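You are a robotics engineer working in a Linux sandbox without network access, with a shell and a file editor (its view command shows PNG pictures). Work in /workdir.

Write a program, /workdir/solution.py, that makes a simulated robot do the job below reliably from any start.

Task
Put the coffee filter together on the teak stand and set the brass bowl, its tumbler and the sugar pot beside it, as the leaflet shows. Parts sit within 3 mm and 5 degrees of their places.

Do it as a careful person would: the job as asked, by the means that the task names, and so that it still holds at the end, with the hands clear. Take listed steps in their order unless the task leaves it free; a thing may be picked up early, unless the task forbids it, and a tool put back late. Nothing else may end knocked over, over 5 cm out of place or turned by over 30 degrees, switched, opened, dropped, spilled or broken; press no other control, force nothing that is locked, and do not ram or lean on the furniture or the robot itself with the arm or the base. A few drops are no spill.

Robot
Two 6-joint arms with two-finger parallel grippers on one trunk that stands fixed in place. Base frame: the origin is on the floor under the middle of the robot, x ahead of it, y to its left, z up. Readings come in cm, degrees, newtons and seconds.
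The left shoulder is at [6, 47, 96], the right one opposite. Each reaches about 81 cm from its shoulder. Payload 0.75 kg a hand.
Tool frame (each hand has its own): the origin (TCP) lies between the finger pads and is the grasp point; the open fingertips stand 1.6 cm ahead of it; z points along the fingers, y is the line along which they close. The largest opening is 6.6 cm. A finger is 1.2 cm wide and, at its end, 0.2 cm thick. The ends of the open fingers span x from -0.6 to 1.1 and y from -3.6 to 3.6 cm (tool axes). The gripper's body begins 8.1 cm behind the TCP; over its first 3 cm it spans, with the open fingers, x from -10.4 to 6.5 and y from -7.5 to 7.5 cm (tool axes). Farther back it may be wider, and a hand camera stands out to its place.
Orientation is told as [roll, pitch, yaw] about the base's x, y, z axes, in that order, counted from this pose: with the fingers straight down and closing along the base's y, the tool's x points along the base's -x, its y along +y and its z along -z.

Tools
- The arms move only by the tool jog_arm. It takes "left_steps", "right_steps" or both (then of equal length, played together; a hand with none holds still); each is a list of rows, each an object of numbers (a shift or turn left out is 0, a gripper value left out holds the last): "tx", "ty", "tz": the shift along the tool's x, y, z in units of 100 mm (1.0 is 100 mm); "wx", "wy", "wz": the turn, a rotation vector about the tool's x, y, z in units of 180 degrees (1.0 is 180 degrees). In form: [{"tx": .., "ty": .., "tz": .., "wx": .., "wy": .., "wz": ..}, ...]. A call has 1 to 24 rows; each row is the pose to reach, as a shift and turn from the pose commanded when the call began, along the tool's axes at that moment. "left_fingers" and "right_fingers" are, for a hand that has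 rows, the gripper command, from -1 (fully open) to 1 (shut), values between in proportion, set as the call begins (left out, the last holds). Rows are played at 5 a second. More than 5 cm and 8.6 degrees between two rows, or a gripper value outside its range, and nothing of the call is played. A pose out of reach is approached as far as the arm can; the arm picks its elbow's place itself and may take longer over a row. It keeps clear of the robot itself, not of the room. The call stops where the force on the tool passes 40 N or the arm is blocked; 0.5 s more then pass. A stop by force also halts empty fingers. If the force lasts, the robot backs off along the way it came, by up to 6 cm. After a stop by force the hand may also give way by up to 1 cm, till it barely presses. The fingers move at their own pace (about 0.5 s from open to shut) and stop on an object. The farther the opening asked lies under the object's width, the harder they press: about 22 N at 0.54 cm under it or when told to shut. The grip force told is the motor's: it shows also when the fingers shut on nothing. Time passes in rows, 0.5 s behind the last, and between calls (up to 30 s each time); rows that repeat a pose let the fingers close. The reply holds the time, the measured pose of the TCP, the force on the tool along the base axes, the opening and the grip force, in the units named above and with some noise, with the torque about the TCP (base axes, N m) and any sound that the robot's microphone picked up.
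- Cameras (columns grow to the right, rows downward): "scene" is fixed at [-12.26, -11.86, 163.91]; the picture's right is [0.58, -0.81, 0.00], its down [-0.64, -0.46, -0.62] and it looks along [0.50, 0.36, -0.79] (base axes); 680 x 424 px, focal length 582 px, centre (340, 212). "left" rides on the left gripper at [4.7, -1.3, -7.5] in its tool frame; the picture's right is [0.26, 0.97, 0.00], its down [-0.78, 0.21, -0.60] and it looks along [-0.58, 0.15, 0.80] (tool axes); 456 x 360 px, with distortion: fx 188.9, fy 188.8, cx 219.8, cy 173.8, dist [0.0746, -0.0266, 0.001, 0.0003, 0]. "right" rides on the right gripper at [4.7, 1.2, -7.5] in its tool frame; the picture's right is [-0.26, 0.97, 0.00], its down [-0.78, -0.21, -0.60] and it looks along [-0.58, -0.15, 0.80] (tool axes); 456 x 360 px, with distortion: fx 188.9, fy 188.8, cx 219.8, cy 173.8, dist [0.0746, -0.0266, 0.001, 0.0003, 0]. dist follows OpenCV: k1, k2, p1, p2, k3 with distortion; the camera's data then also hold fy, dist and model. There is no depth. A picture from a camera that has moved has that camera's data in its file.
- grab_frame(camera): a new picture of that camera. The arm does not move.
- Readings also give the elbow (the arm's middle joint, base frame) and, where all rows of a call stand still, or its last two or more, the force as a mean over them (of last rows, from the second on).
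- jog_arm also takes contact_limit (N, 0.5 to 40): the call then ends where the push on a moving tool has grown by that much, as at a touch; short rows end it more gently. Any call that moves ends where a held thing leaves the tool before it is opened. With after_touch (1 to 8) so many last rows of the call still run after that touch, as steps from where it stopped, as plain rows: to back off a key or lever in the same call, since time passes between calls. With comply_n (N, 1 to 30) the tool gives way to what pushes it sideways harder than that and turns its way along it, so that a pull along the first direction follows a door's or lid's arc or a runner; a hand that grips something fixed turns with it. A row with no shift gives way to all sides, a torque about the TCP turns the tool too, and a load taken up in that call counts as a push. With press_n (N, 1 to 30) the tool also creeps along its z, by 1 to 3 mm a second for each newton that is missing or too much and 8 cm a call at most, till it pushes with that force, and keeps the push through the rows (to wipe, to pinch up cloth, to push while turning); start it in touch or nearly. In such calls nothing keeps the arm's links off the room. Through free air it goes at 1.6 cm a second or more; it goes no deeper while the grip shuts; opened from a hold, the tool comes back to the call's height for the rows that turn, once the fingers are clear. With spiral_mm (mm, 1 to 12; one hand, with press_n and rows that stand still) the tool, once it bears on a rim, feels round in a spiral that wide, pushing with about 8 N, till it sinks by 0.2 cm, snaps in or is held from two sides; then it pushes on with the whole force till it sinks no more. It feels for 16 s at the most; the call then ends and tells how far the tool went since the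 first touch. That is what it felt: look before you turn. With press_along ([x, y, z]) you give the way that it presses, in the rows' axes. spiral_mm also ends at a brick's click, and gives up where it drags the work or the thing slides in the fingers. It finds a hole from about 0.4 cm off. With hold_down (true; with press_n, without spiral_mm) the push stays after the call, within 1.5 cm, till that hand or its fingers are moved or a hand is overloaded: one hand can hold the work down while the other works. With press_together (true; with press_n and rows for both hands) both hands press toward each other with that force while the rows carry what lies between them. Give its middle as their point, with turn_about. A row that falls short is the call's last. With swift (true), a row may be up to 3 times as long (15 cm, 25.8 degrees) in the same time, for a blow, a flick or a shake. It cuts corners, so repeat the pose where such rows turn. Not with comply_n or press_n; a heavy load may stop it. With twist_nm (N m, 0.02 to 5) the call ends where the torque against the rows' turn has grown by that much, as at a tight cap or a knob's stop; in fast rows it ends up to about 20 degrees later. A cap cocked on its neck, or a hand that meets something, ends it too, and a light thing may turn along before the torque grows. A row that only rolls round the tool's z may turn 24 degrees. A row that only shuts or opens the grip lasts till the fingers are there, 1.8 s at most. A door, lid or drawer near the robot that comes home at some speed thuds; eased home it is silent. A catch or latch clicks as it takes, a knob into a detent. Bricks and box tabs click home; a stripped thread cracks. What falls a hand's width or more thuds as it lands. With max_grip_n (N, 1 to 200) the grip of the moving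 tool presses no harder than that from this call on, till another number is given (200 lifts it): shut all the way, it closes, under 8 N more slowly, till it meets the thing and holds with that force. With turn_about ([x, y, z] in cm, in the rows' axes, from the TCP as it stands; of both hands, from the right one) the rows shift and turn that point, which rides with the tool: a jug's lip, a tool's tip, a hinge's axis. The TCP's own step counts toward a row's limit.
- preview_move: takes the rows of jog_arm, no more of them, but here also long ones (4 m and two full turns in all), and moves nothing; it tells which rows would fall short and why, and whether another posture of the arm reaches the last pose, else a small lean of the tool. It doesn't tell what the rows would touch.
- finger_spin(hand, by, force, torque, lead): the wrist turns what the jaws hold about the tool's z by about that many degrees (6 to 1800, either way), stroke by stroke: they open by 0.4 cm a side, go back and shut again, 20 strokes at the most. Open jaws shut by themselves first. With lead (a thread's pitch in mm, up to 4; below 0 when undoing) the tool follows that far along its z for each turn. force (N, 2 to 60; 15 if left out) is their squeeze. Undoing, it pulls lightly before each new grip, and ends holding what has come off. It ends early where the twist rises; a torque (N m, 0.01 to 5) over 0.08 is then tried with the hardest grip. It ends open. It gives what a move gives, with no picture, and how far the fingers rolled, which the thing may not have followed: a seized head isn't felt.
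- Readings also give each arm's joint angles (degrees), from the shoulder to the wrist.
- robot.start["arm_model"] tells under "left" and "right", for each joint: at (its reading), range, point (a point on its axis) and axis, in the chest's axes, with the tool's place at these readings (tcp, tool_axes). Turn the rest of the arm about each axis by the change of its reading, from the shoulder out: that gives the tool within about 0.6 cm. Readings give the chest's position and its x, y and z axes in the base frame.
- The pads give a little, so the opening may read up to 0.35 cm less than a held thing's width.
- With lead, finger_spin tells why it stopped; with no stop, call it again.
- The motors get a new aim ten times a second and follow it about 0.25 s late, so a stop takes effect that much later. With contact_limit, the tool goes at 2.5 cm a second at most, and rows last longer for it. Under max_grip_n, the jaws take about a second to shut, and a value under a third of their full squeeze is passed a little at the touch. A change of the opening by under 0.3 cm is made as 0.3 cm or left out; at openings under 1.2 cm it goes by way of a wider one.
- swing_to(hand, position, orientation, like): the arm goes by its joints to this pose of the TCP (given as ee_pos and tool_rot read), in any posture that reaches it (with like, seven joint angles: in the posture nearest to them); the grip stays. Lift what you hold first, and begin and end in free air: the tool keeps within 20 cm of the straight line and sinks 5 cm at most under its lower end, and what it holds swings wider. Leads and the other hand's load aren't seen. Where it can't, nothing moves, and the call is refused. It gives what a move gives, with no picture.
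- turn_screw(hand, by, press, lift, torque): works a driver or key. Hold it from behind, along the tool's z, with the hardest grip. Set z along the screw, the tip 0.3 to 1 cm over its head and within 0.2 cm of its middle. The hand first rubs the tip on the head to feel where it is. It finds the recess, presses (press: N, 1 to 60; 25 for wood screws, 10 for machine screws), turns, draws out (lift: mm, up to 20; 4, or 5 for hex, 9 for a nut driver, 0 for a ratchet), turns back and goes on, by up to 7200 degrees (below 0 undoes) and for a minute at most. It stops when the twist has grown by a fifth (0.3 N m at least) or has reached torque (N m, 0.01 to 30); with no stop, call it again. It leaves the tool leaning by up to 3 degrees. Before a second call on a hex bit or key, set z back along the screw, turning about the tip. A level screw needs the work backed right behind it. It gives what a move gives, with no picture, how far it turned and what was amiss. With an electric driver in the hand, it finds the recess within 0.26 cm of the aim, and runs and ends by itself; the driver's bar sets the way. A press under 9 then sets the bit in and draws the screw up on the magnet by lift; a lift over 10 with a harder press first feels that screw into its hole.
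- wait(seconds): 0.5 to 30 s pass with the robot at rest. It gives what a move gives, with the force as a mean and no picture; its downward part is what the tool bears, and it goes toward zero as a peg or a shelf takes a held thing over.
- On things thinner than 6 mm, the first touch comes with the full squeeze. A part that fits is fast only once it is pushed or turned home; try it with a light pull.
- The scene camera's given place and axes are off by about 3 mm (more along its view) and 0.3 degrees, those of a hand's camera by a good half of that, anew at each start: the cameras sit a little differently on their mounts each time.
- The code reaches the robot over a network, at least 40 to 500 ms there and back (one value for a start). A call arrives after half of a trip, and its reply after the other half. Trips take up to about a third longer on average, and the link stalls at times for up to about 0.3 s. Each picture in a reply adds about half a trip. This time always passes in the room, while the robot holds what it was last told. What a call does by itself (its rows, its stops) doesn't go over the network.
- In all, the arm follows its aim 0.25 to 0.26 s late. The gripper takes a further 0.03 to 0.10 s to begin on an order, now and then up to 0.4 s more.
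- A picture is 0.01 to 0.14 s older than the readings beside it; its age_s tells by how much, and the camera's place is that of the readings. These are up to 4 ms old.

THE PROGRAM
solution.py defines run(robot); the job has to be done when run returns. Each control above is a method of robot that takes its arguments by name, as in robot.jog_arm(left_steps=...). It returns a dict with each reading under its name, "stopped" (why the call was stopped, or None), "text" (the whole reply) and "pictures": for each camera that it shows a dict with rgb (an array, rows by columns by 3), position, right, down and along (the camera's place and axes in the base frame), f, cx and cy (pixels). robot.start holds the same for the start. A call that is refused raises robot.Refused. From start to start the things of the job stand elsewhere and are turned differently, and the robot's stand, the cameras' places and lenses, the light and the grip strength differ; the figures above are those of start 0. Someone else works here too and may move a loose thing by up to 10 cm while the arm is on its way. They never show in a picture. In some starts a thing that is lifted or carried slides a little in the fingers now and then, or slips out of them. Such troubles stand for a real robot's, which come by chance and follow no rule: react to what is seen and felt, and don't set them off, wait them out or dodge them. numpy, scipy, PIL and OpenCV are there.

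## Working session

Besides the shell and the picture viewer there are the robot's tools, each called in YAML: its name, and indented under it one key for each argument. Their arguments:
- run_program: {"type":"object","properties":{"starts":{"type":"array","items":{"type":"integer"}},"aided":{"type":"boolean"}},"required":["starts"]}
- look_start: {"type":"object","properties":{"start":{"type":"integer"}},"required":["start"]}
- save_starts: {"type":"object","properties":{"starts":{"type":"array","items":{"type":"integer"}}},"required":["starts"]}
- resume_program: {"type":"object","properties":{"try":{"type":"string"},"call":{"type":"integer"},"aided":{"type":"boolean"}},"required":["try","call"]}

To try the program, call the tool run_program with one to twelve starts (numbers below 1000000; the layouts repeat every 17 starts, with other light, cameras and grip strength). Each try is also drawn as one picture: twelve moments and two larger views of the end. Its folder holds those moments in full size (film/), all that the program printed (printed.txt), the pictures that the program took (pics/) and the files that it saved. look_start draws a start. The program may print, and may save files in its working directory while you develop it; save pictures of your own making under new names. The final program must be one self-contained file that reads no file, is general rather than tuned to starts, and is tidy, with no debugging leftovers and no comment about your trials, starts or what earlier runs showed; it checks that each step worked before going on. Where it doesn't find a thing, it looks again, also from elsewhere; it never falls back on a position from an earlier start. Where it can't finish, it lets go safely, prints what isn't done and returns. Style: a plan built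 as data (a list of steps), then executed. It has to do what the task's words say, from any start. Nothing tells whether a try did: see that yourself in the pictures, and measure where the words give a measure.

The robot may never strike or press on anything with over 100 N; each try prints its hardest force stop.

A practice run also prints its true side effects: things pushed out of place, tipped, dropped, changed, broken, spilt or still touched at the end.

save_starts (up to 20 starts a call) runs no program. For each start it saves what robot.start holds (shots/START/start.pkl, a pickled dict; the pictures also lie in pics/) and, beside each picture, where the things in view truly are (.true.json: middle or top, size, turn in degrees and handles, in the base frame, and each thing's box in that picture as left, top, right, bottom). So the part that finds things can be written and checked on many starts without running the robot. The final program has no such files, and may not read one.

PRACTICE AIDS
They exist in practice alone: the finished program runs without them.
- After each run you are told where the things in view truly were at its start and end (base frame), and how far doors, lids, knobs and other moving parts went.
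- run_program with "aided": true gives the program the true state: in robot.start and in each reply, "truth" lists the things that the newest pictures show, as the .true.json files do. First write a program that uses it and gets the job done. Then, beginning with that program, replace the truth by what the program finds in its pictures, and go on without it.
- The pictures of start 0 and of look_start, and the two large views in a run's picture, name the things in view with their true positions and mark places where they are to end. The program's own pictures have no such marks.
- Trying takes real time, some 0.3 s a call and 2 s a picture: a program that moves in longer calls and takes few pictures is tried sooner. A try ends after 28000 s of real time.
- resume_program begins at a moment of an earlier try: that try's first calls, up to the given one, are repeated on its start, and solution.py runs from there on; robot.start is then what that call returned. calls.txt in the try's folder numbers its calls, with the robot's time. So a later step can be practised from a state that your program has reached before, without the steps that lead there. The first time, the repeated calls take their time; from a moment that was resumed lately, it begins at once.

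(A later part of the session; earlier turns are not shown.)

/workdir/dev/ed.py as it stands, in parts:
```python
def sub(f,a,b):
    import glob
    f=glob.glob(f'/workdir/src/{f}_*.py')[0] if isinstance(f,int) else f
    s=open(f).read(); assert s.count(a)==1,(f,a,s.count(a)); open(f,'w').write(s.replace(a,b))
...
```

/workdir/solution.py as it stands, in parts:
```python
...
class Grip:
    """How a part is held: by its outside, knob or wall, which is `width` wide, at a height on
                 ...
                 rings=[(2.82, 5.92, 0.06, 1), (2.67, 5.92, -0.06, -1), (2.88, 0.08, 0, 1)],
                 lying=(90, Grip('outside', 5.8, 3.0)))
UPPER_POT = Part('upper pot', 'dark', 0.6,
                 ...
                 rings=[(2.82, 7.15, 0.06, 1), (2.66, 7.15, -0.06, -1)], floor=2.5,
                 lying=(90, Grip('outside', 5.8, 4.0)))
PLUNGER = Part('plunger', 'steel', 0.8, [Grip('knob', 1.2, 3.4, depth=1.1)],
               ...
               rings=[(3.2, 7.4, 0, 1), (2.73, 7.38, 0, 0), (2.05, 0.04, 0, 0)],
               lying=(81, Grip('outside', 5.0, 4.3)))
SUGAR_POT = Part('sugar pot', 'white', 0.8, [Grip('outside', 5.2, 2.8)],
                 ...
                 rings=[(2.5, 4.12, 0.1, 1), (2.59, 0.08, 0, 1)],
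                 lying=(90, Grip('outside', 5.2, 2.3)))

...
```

```bash
cd /workdir; cat src/9_job*; cat dev/build.sh dev/logger.py dev/x3.py dev/ed.py; ls runs dev
```

```text
# --------------------------------------------------------------------------------------- job

class Job(Handling):
    """Carries out a plan, looking round anew and trying again after every setback."""
    SETBACKS = 8
    # Where a part is tried, from the middle of its seat, until it goes in.
    TRIALS = [np.zeros(3), np.zeros(3), *ring(0.15, 0, 4)[:-1]]

    def __init__(self, robot, plan):
        super().__init__(robot)
        self.plan = plan

    def undone(self):
        return [step for step in self.plan if step.part not in self.seated]

    def goal(self, step):
        """Where the part's foot is to end: a seat that doesn't guide it counts only by half."""
        y = STAND.recesses[step.recess][0]
        place = carry(self.stand.pose, np.array([[0, y, step.level]]))[0]
        if step.seat:
            place[:2] += (1 if step.depth else 0.5) * (self.bodies[step.seat].place - place)[:2]
        return place

    def rise(self, step):
        """How far above its goal a part is first held: a seat's rim is given a wide berth."""
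        if step.seat:
            return self.bodies[step.seat].place[2] + step.seat.height + 3 - self.goal(step)[2]
        return step.depth + HEADROOM

    def fits_seat(self, step, pose):
        off = pose[:3, 3] - self.goal(step)
        if length(off) < 2: note('   off', off, tilt_of(pose))
        return (abs(off[2]) < max(0.28, 0.12 * step.depth) and tilt_of(pose) < 3.5
                and length(off[:2]) < (0.35 if step.depth else 0.17))

    def approve(self, step):
        """Counts a part that was just sighted as seated if it is."""
        part, body = step.part, self.bodies[step.part]
        middle = body.place + part.rings[0][1] * (body.pose[:3, 2] - UP)
        if self.fits_seat(step, frame(middle, body.pose[:3, :3])):
            self.bodies[part] = Body(part, frame(np.r_[middle[:2], self.goal(step)[2]]), self.SEATED)
            self.seated.add(part)
        return part in self.seated

    def seating(self, step, arm, load):
        """The lowest cost of seating a load, and the pose for that."""
        return self.space.without(step.part).best_pose(
            arm, load.pose, self.goal(step), self.rise(step), load.grip.slack, 0.5)

    def sure_seating(self, step, arm, load):
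        cost, pose = self.seating(step, arm, load)
        if cost > IMPOSSIBLE or tilt_of(inverse(load.grasped) @ load.pose) > 15:
            raise Trouble(f'the {step.part.name} cannot be seated as it is held')
        return cost, pose

    def check_over_seat(self, arm, step):
        """Measures the load and its seat in one picture, and tells the load's frame."""
        if self.check_load(arm, [step.seat] if step.seat else [])[STAND].refuted:
            raise Trouble('the stand is not where it was')
        return arm.tool() @ arm.held.pose

    def put_down(self, arm, step):
        """Carries the load to its seat and lowers it, trying round the middle till it goes in."""
        def over(offset):
            return holding_poses(arm.held.pose, self.goal(step) + offset, yaw)

        yaw = self.bring(arm, partial(self.sure_seating, step), self.rise(step))[5]
        self.check_over_seat(arm, step)
        drift, start = np.zeros(3), step.depth + 0.35
        for trial in self.TRIALS:
            aim = trial * bool(step.depth) - drift
            arm.settle(over(aim + start * UP), 0.15, 2, arm.held.place)
            self.check_over_seat(arm, step)
            miss = arm.settle(over(aim + start * UP), 0.06, 6, arm.held.place)
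            arm.lower(over(aim), start)
            now = self.check_over_seat(arm, step)
            note('seat', miss, aim)
            if self.fits_seat(step, now):
                return
            drift = 0.5 * np.clip(now[:3, 3] - self.goal(step) - aim, -0.2, 0.2) * [1, 1, 0]
        raise Trouble(f'the {step.part.name} does not go into its seat')

    def place(self, step):
        """One step of the plan."""
        if step.part not in self.bodies:
            raise Trouble(f'the {step.part.name} is not to be seen')
        if self.bodies[step.part].shape is not step.part:
            self.stand_aside(step.part, self.bodies[step.part].place, may_make_room=True)
            raise Trouble(f'the {step.part.name} had to be stood up')
        arm = self.reach_for(step.part, partial(self.seating, step))
        if not self.approve(step):
            self.pick_up()
            self.put_down(arm, step)
            self.let_go()
            self.sight(arm, step.part)
            if not self.approve(step):
                raise Trouble(f'the {step.part.name} does not sit right')

    def view_goal(self, step):
        """A picture from straight over a step's goal, and the arm that took it."""
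        arm = self.arm_for(self.goal(step))
        picture = self.view(arm, self.goal(step) + step.part.height * UP, 25)
        self.locate(arm, picture)
        return arm, picture

    def found_at_goal(self, step):
        """Looks for a part at its goal, seated or not."""
        part, (arm, picture) = step.part, self.view_goal(step)
        near = length(TopView.grid - self.goal(step)[:2]) < 1.5
        scores = np.where(near, self.likeness([picture], part, step.level), -1)
        note('inspect', part.name, arm.anchored, scores.max())
        if not arm.anchored or scores.max() < 0.75 * part.sure:
            return False
        cell = np.unravel_index(scores.argmax(), scores.shape)
        self.bodies[part] = Body(part, frame(TopView.points(step.level)[cell]), self.PERCHED)
        fits = self.measure(arm, picture, [part])
        note('   ', told(fits))
        if fits[part].match < 0.5:
            del self.bodies[part]
        return part in self.bodies

    def review(self):
        """Looks at the topmost seated part in each recess; tells whether all are still there."""
        before = len(self.seated)
        for recess in reversed(STAND.recesses):
            for step in reversed(self.plan):
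                if step.recess == recess and step.part in self.seated:
                    fits = self.measure(*self.view_goal(step), [step.part])
                    note('review', told(fits))
                    if not fits[step.part].refuted:
                        break
                    self.seated.remove(step.part)
        return len(self.seated) == before

    def look_round(self):
        """Finds out how everything stands, at the start and after a setback."""
        self.free_hand()
        if self.stand is None:
            for arm in self.arms[::-1]:
                self.draw_back(arm)
            self.working = None
            self.find_stand()
        for arm in self.arms:
            arm.doubt()
        step = self.undone()[0]
        if step.part in self.lifted:
            if self.found_at_goal(step):
                return
            self.review()
        pictures, missing = self.survey([step.part for step in self.undone()])
        if step.part in missing:
            self.find_fallen(pictures, step.part, [self.goal(step)])
        elif step.part in self.lifted:
            self.find_fallen(pictures, step.part, [self.bodies[step.part].place])

    def carry_out(self):
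        setbacks, unsure = Counter(), True
        while self.undone() and max(setbacks.values(), default=0) < self.SETBACKS:
            try:
                if unsure:
                    self.look_round()
                unsure = False
                self.place(self.undone()[0])
                if not self.undone() and not self.review():
                    raise Trouble('a part is no longer in its place')
            except (Trouble, self.robot.Refused) as trouble:
                print(f'Setback: {trouble}')
                note('SETBACK', trouble)
                setbacks[len(self.undone())] += 1
                unsure = True
        try:
            self.free_hand()
            self.park()
        except (Trouble, self.robot.Refused) as trouble:
            print(f'The hand could not be drawn clear: {trouble}')
        undone = ', '.join(step.part.name for step in self.undone())
        print(f'Not done: {undone}' if undone else 'All parts are in their places.')


def told(fits):
    return ' '.join(f'{shape.name[:5]} {fit.match:.2f}/{fit.count}' for shape, fit in fits.items())


def note(*items):
    print(*(np.round(item, 2) if isinstance(item, (float, np.ndarray)) else item for item in items))


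def run(robot):
    Job(robot, PLAN).carry_out()
#!/bin/bash
cd /workdir; cat src/[0-9]*.py "$@" > solution.py; python -c "import ast;ast.parse(open('solution.py').read())"

import pickle as _pk, traceback as _tb
class _Log:
    def __init__(s, robot):
        s._r=robot; s.start=robot.start; s.Refused=robot.Refused; s.calls=[]
    def __getattr__(s, name):
        def call(**kw):
            try: r=getattr(s._r,name)(**kw)
            except s.Refused as e:
                s.calls.append((name,kw,{'refused':str(e)})); raise
            k=dict(r); k['pictures']={c:{a:b for a,b in p.items() if a!='rgb'} for c,p in r.get('pictures',{}).items()}
            s.calls.append((name,kw,k)); return r
        return call
_run=run
_notes=[]; _LOG=[]
def note(*items): _notes.append(f'{len(_LOG[0].calls)} '+' '.join(str(np.round(i,2) if isinstance(i,(float,np.ndarray)) else i) for i in items))
np.set_printoptions(suppress=True,linewidth=200)
def run(robot):
    log=_Log(robot); _LOG.append(log)
    try: _run(log)
    except Exception: print(_tb.format_exc())
    finally: open('notes.txt','w').write('\n'.join(_notes)); _pk.dump(dict(start=robot.start,calls=log.calls),open('log.pkl','wb'))

_NAMES=dict(zip([s.part for s in PLAN],['empty lower pot','upper coffee pot','coffee plunger','filter lid','brass bowl','brass tumbler','sugar pot']))
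def _truth(log,name):
    for n,k,r in reversed(log.calls):
        for t in r.get('truth') or []:
            if t['name']==name: return t
class _Drop(Job):
    """Practice only: opens the fingers once per part somewhere on its way, to try the recovery."""
    def bring(self,arm,choose,rise):
        part=self.grasp.part
        if part in self.todo and self.grasp.load.shape is part and part is self.undone()[0].part:
            self.todo.remove(part)
            way=spaced([arm.pose(),*self.space.route(arm,raised(choose(arm,arm.held)[1],rise),arm.opening)],2.5)
            k=self.rng.integers(1,int(len(way)*.8)); arm.move(*way[:k+1])
            if self.rng.random()<self.tip and part is not BOWL:
                with suppress(Trouble):
                    p=arm.pose(); p[2]+=1; p[4]+=55 if part not in (LID,PLUNGER) else 70; arm.move(p,pace=2)
            t0=_truth(self.robot,_NAMES[part])
            with suppress(Trouble): arm.grip(min(6.6,arm.opening+2.5))
            with suppress(Trouble): arm.move(raised(arm.pose(),3))
            arm.grip(0); self.robot.wait(seconds=2); t=_truth(self.robot,_NAMES[part]); S=self.stand.place
            print('DROP',len(self.robot.calls),part.name,np.round(t0['centre']-S,1),'->',np.round(t['centre']-S,1),t['tilt'])
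        return super().bring(arm,choose,rise)
def _run(robot):
    job=_Drop(robot,PLAN); job.rng=np.random.default_rng(int(robot.start['pictures']['scene']['rgb'].sum())); job.SETBACKS=6; job.tip=.6
    job.todo=[s.part for s in PLAN if job.rng.random()<.45]
    job.carry_out()
def sub(f,a,b):
    import glob
    f=glob.glob(f'/workdir/src/{f}_*.py')[0] if isinstance(f,int) else f
    s=open(f).read(); assert s.count(a)==1,(f,a,s.count(a)); open(f,'w').write(s.replace(a,b))
def between(f,a,b,new):
    import glob
    f=glob.glob(f'/workdir/src/{f}_*.py')[0]; s=open(f).read(); assert s.count(a)==1,(a,s.count(a)); i=s.index(a); j=s.index(b,i) if b else len(s); open(f,'w').write(s[:i]+new+s[j:])
dev:
a5.py
a6.py
around.py
base.py
bench.py
build.sh
c1.py
calib.py
cases
collect.py
crop.py
dumpf.py
e1.py
e2.py
e3.py
e4.py
e5.py
ed.py
ev.py
f1.py
f2.py
fallen
fing.pkl
fl.py
g1.py
g2.py
g3.py
g4.py
g5.py
g6.py
g7.py
h1.py
k1.py
lib.py
logger.py
m7.py
m8.py
mask0.pkl
mont.py
mounts.pkl
multi.py
off.py
p1.py
p2.py
poses4.pkl
q1.py
q2.py
q3.py
q4.py
q5.py
q6.py
rp.py
sets.pkl
slides.py
so.py
src_v1
src_v2
src_v3
t1.py
t2.py
t3.py
t4.py
t5.py
t6.py
t7.py
t8.py
tr.py
vis0.py
x1.py
x2.py
x3.py
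z1.py

runs:
002_start1
003_start0
004_start0
005_start0
006_start0
007_start11
007_start14
007_start4
007_start8
008_start1
008_start11
008_start16
008_start23
008_start3
008_start5
008_start8
008_start9
009_start4
010_start0
010_start4
011_start0
011_start11
011_start6
011_start8
012_start7
013_start4
014_start11
014_start6
014_start7
015_start10
015_start11
015_start2
015_start6
015_start7
015_start8
016_start101
016_start102
016_start103
016_start104
016_start105
016_start106
016_start107
016_start108
016_start109
016_start110
016_start111
016_start112
017_start4
018_start16
019_start109
019_start11
019_start110
019_start111
019_start113
019_start114
019_start115
019_start6
020_start0
020_start1
020_start11
020_start2
020_start4
020_start6
020_start8
020_start9
021_start1
021_start11
021_start13
021_start2
021_start4
021_start9
022_start0
022_start14
022_start3
022_start4
022_start6
022_start8
```

```bash
cd /workdir/runs; grep -n "" 022_start0/notes.txt | sed -n '1,400p' | grep -v "slide?" | awk -F: '{ $1=""; print }' | grep -v " load " | tail -60 | cut -c1-210
```

```text
 552 grasp brass tumbler 0.35 left 7.3 [ 37.37   8.21  81.88   6.   -10.     0.  ]
 554 sight brass tumbler teak  0.69/159 brass 0.71/171 [37.41 10.38 76.01] 0.0 0.5
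 557 sight brass tumbler teak  0.67/151 brass 0.71/156 [37.39 10.37 76.02] 0.0 0.03
 561 at grasp 0.09
 570 SETBACK the brass tumbler has slipped out
 574 inspect brass tumbler True 0.5115539
 574     teak  0.76/197 brass 0.35/154
 576 review teak  0.77/204 brass 0.71/204
 578 review teak  0.78/164 lid 0.68/78
 610 survey 10 ['brass tumbler']
 610   fallen? [51.26 17.36 77.4 ] 0.37 t43 h20 | 0.37 t79 h-16 | 0.35 t80 h-50 | 0.35 t40 h43
 610   fallen? [32.33  9.33 76.  ] 0.56 t85 h-179 | 0.37 t84 h-173 | 0.33 t80 h150 | 0.32 t84 h17
 610 grasp brass tumbler 4.88 left 4.3 [ 31.99   8.59  78.58   0.16 -14.43   0.65]
 612 sight brass tumbler teak  0.66/193 brass 0.57/137 [36.17  8.61 78.1 ] 87.19 0.18
 614 sight brass tumbler teak  0.68/193 brass 0.58/135 [36.21  8.64 78.04] 85.68 0.08
 619 at grasp 0.11
 620 SETBACK the fingers did not close on the brass tumbler
 624 inspect brass tumbler True 0.516687
 624     teak  0.75/196 brass 0.70/154
 624 grasp brass tumbler 0.38 left 7.3 [ 50.38  14.81  87.12   5.27 -12.04   0.14]
 626 sight brass tumbler teak  0.68/133 brass 0.33/154 [50.22 17.19 81.2 ] 2.16 0.0
 626 SETBACK the brass tumbler is not where it was
 630 inspect brass tumbler True 0.37
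 632 review teak  0.75/201 brass 0.00/0
 634 review teak  0.82/133 lid 0.69/78
 666 survey 10 ['brass tumbler']
 666   fallen? [51.24 17.37 77.4 ] 0.39 t42 h19 | 0.38 t79 h-5 | 0.36 t80 h-15 | 0.36 t82 h57
 666   fallen? [32.33  9.33 76.  ] 0.55 t85 h-179 | 0.34 t82 h21 | 0.33 t49 h-85 | 0.31 t80 h33
 666 grasp brass tumbler 4.72 left 4.3 [ 31.98   8.56  78.6    0.02 -13.8    0.65]
 668 sight brass tumbler teak  0.70/190 brass 0.56/138 [36.2   8.68 78.03] 85.42 0.25
 670 sight brass tumbler teak  0.68/194 brass 0.57/137 [36.2   8.66 78.09] 86.31 0.06
 673 at grasp 0.11
 674 SETBACK the fingers did not close on the brass tumbler
 678 inspect brass tumbler True 0.39
 680 review teak  0.74/203 brass 0.71/204
 682 review teak  0.78/161 lid 0.70/82
 714 survey 10 ['brass tumbler']
 714   fallen? [51.3  17.39 77.4 ] 0.38 t42 h18 | 0.35 t79 h-29 | 0.34 t80 h-78 | 0.34 t81 h59
 714   fallen? [31.67  9.33 76.  ] 0.54 t85 h-179 | 0.52 t83 h-179 | 0.34 t81 h157 | 0.32 t83 h20
 714   fallen? [35.33  9.   76.  ] 0.39 t85 h-179 | 0.35 t81 h87 | 0.30 t82 h-2 | 0.28 t82 h-2
 714   fallen? [56.67 18.67 76.  ] 0.43 t79 h168 | 0.41 t79 h-171 | 0.40 t80 h-157 | 0.40 t80 h-157
 714   fallen? [28.33  8.   76.  ] 0.41 t81 h-178 | 0.34 t82 h-74 | 0.34 t81 h-165 | 0.33 t81 h129
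 714   fallen? [54.33 22.   77.8 ] 0.34 t79 h51 | 0.33 t83 h-177 | 0.32 t82 h-140 | 0.31 t80 h86
 714   fallen? [56.33 15.   76.  ] 0.44 t76 h-156 | 0.43 t79 h168 | 0.41 t81 h164 | 0.34 t79 h27
 714 grasp brass tumbler 4.63 left 4.3 [ 31.97   8.71  78.66   0.21 -13.55   0.6 ]
 716 sight brass tumbler teak  0.68/190 brass 0.57/137 [36.18  8.77 78.07] 85.34 0.24
 719 sight brass tumbler teak  0.69/194 brass 0.55/137 [36.19  8.81 78.11] 86.25 0.06
 723 at grasp 0.12
 724 SETBACK the fingers did not close on the brass tumbler
 728 inspect brass tumbler True 0.41
 730 review teak  0.77/204 brass 0.70/204
 732 review teak  0.77/161 lid 0.66/81
 764 survey 10 ['brass tumbler']
 764   fallen? [51.32 17.41 77.4 ] 0.37 t43 h18 | 0.37 t80 h-5 | 0.36 t43 h34 | 0.35 t79 h-77
 764   fallen? [32.33  9.33 76.  ] 0.56 t85 h-179 | 0.54 t83 h-179 | 0.34 t80 h22 | 0.32 t46 h-89
 764 grasp brass tumbler 4.63 left 4.3 [ 32.01   8.68  78.66   0.07 -13.56   1.14]
 766 sight brass tumbler teak  0.69/192 brass 0.58/137 [36.19  8.82 78.09] 85.47 0.21
 768 sight brass tumbler teak  0.66/194 brass 0.56/135 [36.23  8.82 78.05] 85.55 0.06
 773 at grasp 0.11
 774 SETBACK the fingers did not close on the brass tumbler
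```

```bash
cd /workdir/dev; cat tr.py ev.py rp.py around.py multi.py
```

```text
"""python tr.py RUN from to NAME...: true centres per call"""
from lib import *
D=load(sys.argv[1]); lo,hi=map(int,sys.argv[2:4])
for i,(n,kw,r) in enumerate(D['calls'],1):
    if lo<=i<=hi:
        s=kw.get('hand') or kw.get('camera') or ('left' if 'left_steps' in kw else 'right'); t=things(r.get('truth') or [])
        print(i,n[:4],s[0],*([r[s+'_ee_pos'],r[s+'_opening']] if s+'_ee_pos' in r else []),*[f"{w}{v['centre']}t{v.get('tilt')}" for w in sys.argv[4:] for k,v in t.items() if w in k and 'steel' not in k and 'flip' not in k])
"""python ev.py RUN [from to]: per call: arm pose, opening and true changes"""
from lib import *
D=load(sys.argv[1]); lo,hi=(map(int,sys.argv[2:4]) if len(sys.argv)>2 else (0,0))
last={k:v for k,v in things(D['start']['truth']).items()}
short=lambda k:k.split()[-1] if 'pot' not in k else k.split()[-2 if 'empty' in k else 0]
for i,(n,kw,r) in enumerate(D['calls'],1):
    ch=[]
    for k,v in things(r.get('truth') or []).items():
        if 'round' in k: continue
        if k in last and (length(np.subtract(v['centre'],last[k]['centre']))>.15 or abs(v.get('tilt',0)-last[k].get('tilt',0))>2):
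            if lo<=i<=hi or k not in NAMES.values(): ch.append(f"{short(k)}{v['centre']}t{v.get('tilt')}y{v['yaw']:.0f}")
            last[k]=v
        last.setdefault(k,v)
    s=kw.get('hand') or kw.get('camera') or ('left' if 'left_steps' in kw else 'right')
    if lo<=i<=hi or ch:
        print(i,n[:4],s[0],*([r[s+'_ee_pos'],np.round(r[s+'_tool_rot']).astype(int),r[s+'_opening'],'F%.0f'%length(r[s+'_contact_force'])] if s+'_ee_pos' in r else []),*ch,(r.get('stopped') or '')[:60])
"""python rp.py RUN [-o] [-n] [call[:x0,y0,x1,y1] ...]: replays a run (its own code with -o), prints notes with call numbers (-n), overlays of the measure() at those calls"""
import sys
from lib import *
import lib
args=[a for a in sys.argv[1:] if a[0]!='-']
R=Replay(args[0]); want={int(a.split(':')[0]):a.partition(':')[2] for a in args[1:]}
if '-o' in sys.argv:
    ns={'__name__':'x'}; exec(open(R.D['dir']+'/solution.py').read().split('import pickle as _pk')[0],ns)
    _s=ns['EdgeFit'].solve
    def keep(self,values,cov,*a):
        out=_s(self,values,cov,*a); self.v0,self.c0,self.out=values,cov,out; return out
    ns['EdgeFit'].solve=keep
else: ns=vars(lib)
def note(*items):
    if '-n' in sys.argv: print(R.i,*(np.round(i,2) if isinstance(i,(float,np.ndarray)) else i for i in items))
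ns['note']=note
W=ns['Workplace']; _m=W.measure; ims=[]; labels=[]
def measure(self,arm,picture,*a,**k):
    shift=self.shift_stand; pend=[]
    keep=[(b,b.pose) for b in (arm.held,self.stand,*self.bodies.values()) if b]
    fits=_m(self,arm,picture,*a,**k)
    if R.i in want:
        now=[(b,b.pose) for b,_ in keep]
        for b,p in keep: b.pose=p
        im=overlay(fits,3)
        for b,p in now: b.pose=p
        if want[R.i]:
            x0,y0,x1,y1=(3*int(v) for v in want[R.i].split(',')); im=im[y0:y1,x0:x1]
        s=min(684/im.shape[1],540/im.shape[0]); im=cv2.resize(im,None,fx=s,fy=s,interpolation=cv2.INTER_AREA)
        o=np.zeros((540,684,3),'uint8'); o[:im.shape[0],:im.shape[1]]=im; ims.append(o); labels.append(str(R.i))
        t=R.D['calls'][R.i-1][2].get('truth')
        if t and '-t' in sys.argv: print({k:(v['centre'],v['tilt']) for k,v in things(t).items() if k in NAMES.values() or 'stand' in k})
    if want and R.i>=max(want): raise End('done')
    return fits
W.measure=measure
try: ns['run'](R)
except End as e: print(e)
if ims: montage(ims,'/workdir/pics/rp.png',cols=min(2,len(ims)),labels=labels)
"""python around.py NAME size run/from-to ... : crops around the true place"""
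from lib import *
size=float(sys.argv[1]); ims=[]; labels=[]
for a in sys.argv[2:]:
    name,r,a=a.split("/"); D=load(r); lo,hi=map(int,a.split('-'))
    for i in range(lo,hi+1):
        n,kw,x=D['calls'][i-1]
        if n!='grab_frame': continue
        t=[v for k,v in things(x.get('truth') or []).items() if name in k and k in NAMES.values()]
        if not t: continue
        p=Picture(pic_data(D,i-1)); c=carry(inverse(p.pose),np.array([t[0]['centre']]))
        u=p.pixels(c)[0]; h=size*p.focal[0]/c[0,2]
        if not (0<u[0]<456 and 0<u[1]<360): continue
        s=130/h; M=np.array([[s,0,130-s*u[0]],[0,s,130-s*u[1]]])
        ims.append(cv2.warpAffine(((p.rgb/255.)**.6*255).astype('uint8'),M,(260,260),flags=cv2.INTER_CUBIC)); labels.append(f"{r[4:]}/{i}")
montage(ims[:30],'/workdir/pics/crop.png',cols=6,labels=labels[:30])
"""python multi.py run/call[:box] ... -> pics/crop.png"""
from lib import *
ims=[]; labels=[]
for a in sys.argv[1:]:
    r,a=a.split('/'); D=load(r); i,_,b=a.partition(':'); im=pic_data(D,int(i)-1)['rgb']
    if b:
        x0,y0,x1,y1=map(int,b.split(',')); im=im[y0:y1,x0:x1]
    s=min(570/im.shape[1],450/im.shape[0])
    im=cv2.resize(((im/255.)**.6*255).astype('uint8'),None,fx=s,fy=s,interpolation=cv2.INTER_CUBIC)
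    o=np.zeros((450,570,3),'uint8'); o[:im.shape[0],:im.shape[1]]=im; ims.append(o); labels.append(r[4:]+'/'+i)
montage(ims,'/workdir/pics/crop.png',cols=3 if len(ims)>4 else 2,labels=labels)
```

```bash
cd /workdir/dev; export OMP_NUM_THREADS=1 OPENBLAS_NUM_THREADS=1; python tr.py 022_start0 612 622 tumbler; python tr.py 022_start0 671 675 tumbler; grep -n "did not close" ../runs/022_start*/notes.txt
```

```text
612 grab l tumbler[31.8, 8.2, 78.3]t86
613 jog_ l [31.09, 7.49, 83.41] 6.58 tumbler[31.8, 8.2, 78.3]t86
614 grab l tumbler[31.8, 8.2, 78.3]t86
615 jog_ l [31.07, 7.5, 83.38] 6.58 tumbler[31.8, 8.2, 78.3]t86
616 jog_ l [31.24, 7.53, 83.57] 6.58 tumbler[31.8, 8.2, 78.3]t86
617 jog_ l [31.16, 7.36, 78.57] 6.58 tumbler[31.8, 8.2, 78.3]t86
618 jog_ l [31.0, 7.6, 78.51] 6.58 tumbler[31.8, 8.2, 78.3]t86
619 jog_ l [31.18, 7.45, 78.56] 6.58 tumbler[31.8, 8.2, 78.3]t86
620 jog_ l [31.18, 7.46, 78.58] 4.58 tumbler[31.8, 8.3, 78.4]t86
621 jog_ l [31.2, 7.41, 78.63] 6.07 tumbler[31.8, 8.2, 78.3]t86
622 jog_ l [29.95, 7.62, 83.63] 6.07 tumbler[31.8, 8.2, 78.3]t86
671 jog_ l [31.17, 7.58, 83.57] 6.58 tumbler[31.8, 8.2, 78.3]t86
672 jog_ l [31.11, 7.51, 83.44] 6.58 tumbler[31.8, 8.2, 78.3]t86
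673 jog_ l [30.95, 7.47, 78.6] 6.58 tumbler[31.8, 8.2, 78.3]t86
674 jog_ l [30.95, 7.52, 78.54] 4.6 tumbler[31.8, 8.3, 78.3]t86
675 jog_ l [30.89, 7.64, 78.4] 6.12 tumbler[31.8, 8.3, 78.3]t86
../runs/022_start0/notes.txt:17:88 SETBACK the fingers did not close on the lower pot
../runs/022_start0/notes.txt:205:620 SETBACK the fingers did not close on the brass tumbler
../runs/022_start0/notes.txt:221:674 SETBACK the fingers did not close on the brass tumbler
../runs/022_start0/notes.txt:237:724 SETBACK the fingers did not close on the brass tumbler
../runs/022_start0/notes.txt:248:774 SETBACK the fingers did not close on the brass tumbler
../runs/022_start4/notes.txt:125:415 SETBACK the fingers did not close on the brass tumbler
../runs/022_start4/notes.txt:143:470 SETBACK the fingers did not close on the brass tumbler
```

```bash
cd /workdir/dev; export OMP_NUM_THREADS=1 OPENBLAS_NUM_THREADS=1; python tr.py 022_start0 84 90 lower; python tr.py 022_start4 412 416 tumbler; python tr.py 022_start4 468 471 tumbler; grep -n "grasp brass tumbler" -A5 ../runs/022_start4/notes.txt | tail -42 | cut -c1-170
```

```text
84 jog_ l [52.87, 36.78, 84.13] 6.55 lower[52.8, 37.3, 78.9]t90
85 jog_ l [52.7, 36.9, 83.98] 6.55 lower[52.8, 37.3, 78.9]t90
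86 jog_ l [52.99, 36.78, 78.89] 6.55 lower[52.8, 37.3, 78.9]t90
87 jog_ l [52.86, 36.84, 78.79] 6.55 lower[52.8, 37.3, 78.9]t90
88 jog_ l [52.64, 36.92, 78.71] 5.36 lower[52.7, 37.2, 79.0]t90
89 jog_ l [52.77, 36.94, 78.71] 6.58 lower[53.1, 36.7, 78.9]t90
90 jog_ l [53.11, 36.52, 83.75] 6.58 lower[53.3, 36.5, 78.9]t91
412 jog_ r [33.23, -0.97, 83.87] 6.57 tumbler[34.0, -2.1, 78.6]t81
413 jog_ r [33.1, -0.77, 83.95] 6.57 tumbler[34.0, -2.1, 78.6]t81
414 jog_ r [33.02, -0.86, 78.94] 6.57 tumbler[34.0, -2.1, 78.6]t81
415 jog_ r [33.05, -0.73, 78.91] 4.56 tumbler[34.0, -2.1, 78.6]t81
416 jog_ r [33.03, -0.73, 78.89] 6.06 tumbler[34.0, -2.2, 78.6]t81
468 jog_ r [33.16, -0.86, 83.92] 6.57 tumbler[34.0, -2.2, 78.6]t81
469 jog_ r [33.18, -0.87, 78.91] 6.57 tumbler[34.0, -2.2, 78.6]t81
470 jog_ r [33.16, -0.87, 78.89] 4.56 tumbler[34.0, -2.2, 78.6]t81
471 jog_ r [33.14, -0.86, 78.88] 6.06 tumbler[34.0, -2.2, 78.6]t81
102:343 grasp brass tumbler 0.42 right 7.3 [ 33.7  -11.12  81.88   6.   -10.     0.  ]
103-345 sight brass tumbler teak  0.71/142 brass 0.68/155 [33.71 -8.34 76.02] 0.0 0.5
104-347 sight brass tumbler teak  0.63/128 brass 0.64/154 [33.7  -8.35 76.03] 0.0 0.02
105-350 at grasp 0.11
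106-353 load brass 0.64/96 teak  0.62/32 [33.63 -8.7  77.95] 1.07 [1.42 1.66 5.95] 0.45
107-359 SETBACK the brass tumbler has slipped out
--
121:402 grasp brass tumbler 3.67 right 4.3 [ 33.72  -2.36  78.84  -9.94 -21.42   3.36]
122-408 sight brass tumbler teak  0.68/125 brass 0.57/113 [37.81 -2.49 77.98] 80.93 0.24
123-411 sight brass tumbler teak  0.63/126 brass 0.55/115 [37.79 -2.49 78.  ] 80.83 0.03
124-414 at grasp 0.09
125-415 SETBACK the fingers did not close on the brass tumbler
126-419 inspect brass tumbler True 0.38491726
--
139:458 grasp brass tumbler 3.73 right 4.3 [ 33.72  -2.43  78.89  -9.96 -21.7    3.74]
140-464 sight brass tumbler teak  0.69/124 brass 0.64/117 [37.76 -2.51 78.02] 81.09 0.25
141-466 sight brass tumbler teak  0.67/125 brass 0.56/117 [37.73 -2.52 78.03] 80.87 0.04
142-469 at grasp 0.1
143-470 SETBACK the fingers did not close on the brass tumbler
144-474 inspect brass tumbler True 0.3498514
--
156:513 grasp brass tumbler 3.77 right 4.3 [ 33.66  -2.43  78.9  -10.09 -21.36   3.64]
157-519 sight brass tumbler teak  0.67/126 brass 0.59/113 [37.69 -2.55 78.01] 80.91 0.24
158-521 sight brass tumbler teak  0.67/126 brass 0.56/117 [37.66 -2.53 78.05] 80.92 0.06
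159-524 at grasp 0.07
160-527 load brass 0.53/106 teak  0.47/47 [37.79 -2.42 79.73] 80.76 [-3.49 -0.01  2.05] 4.62
161-535 aside [ 33.32  -5.05  80.29   0.26  53.19 -63.52] 7.44
--
168:562 grasp brass tumbler 0.4 right 7.3 [33.87 -7.68 81.97  5.84 -9.28 -0.01]
169-567 sight brass tumbler teak  0.74/162 brass 0.70/162 [33.51 -5.28 76.01] 0.14 0.12
170-569 sight brass tumbler teak  0.66/141 brass 0.68/153 [33.48 -5.25 76.04] 0.08 0.05
171-572 at grasp 0.06
172-575 load brass 0.63/93 teak  0.65/29 [33.62 -5.47 77.99] 1.74 [1.38 1.63 5.84] 0.45
173-586 load brass 0.64/93 teak  0.75/116 brass 0.72/119 [45.52  1.95 84.11] 0.59 [1.37 1.58 5.83] 0.45
--
183:602 grasp brass tumbler 0.42 right 7.3 [ 44.8   -0.34  83.26   5.77  -4.89 -29.98]
184-604 sight brass tumbler teak  0.71/122 brass 0.74/141 [45.74  1.96 77.4 ] 0.15 0.04
185-607 sight brass tumbler teak  0.70/123 brass 0.73/131 [45.75  1.97 77.42] 0.19 0.02
186-607    off [ 0.16 -0.13  0.02] 0.19
187-612 at grasp 0.08
188-615 load brass 0.61/74 teak  0.73/85 [45.7   1.95 79.43] 1.07 [0.93 1.73 6.07] 0.45
```

```bash
cd /workdir/dev; python - <<'E'
from ed import *
sub(2,"lying=(90, Grip('outside', 5.8, 3.0)))","lying=(90, Grip('outside', 5.6, 3.0)))")
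sub(2,"lying=(90, Grip('outside', 5.8, 4.0)))","lying=(90, Grip('outside', 5.6, 4.0)))")
sub(2,"lying=(81, Grip('outside', 5.0, 4.3)))","lying=(81, Grip('outside', 4.7, 4.3)))")
sub(2,"lying=(90, Grip('outside', 5.2, 2.3)))","lying=(90, Grip('outside', 5.0, 2.3)))")
E
./build.sh dev/logger.py; wc -l ../solution.py
```

```text
1714 ../solution.py
```

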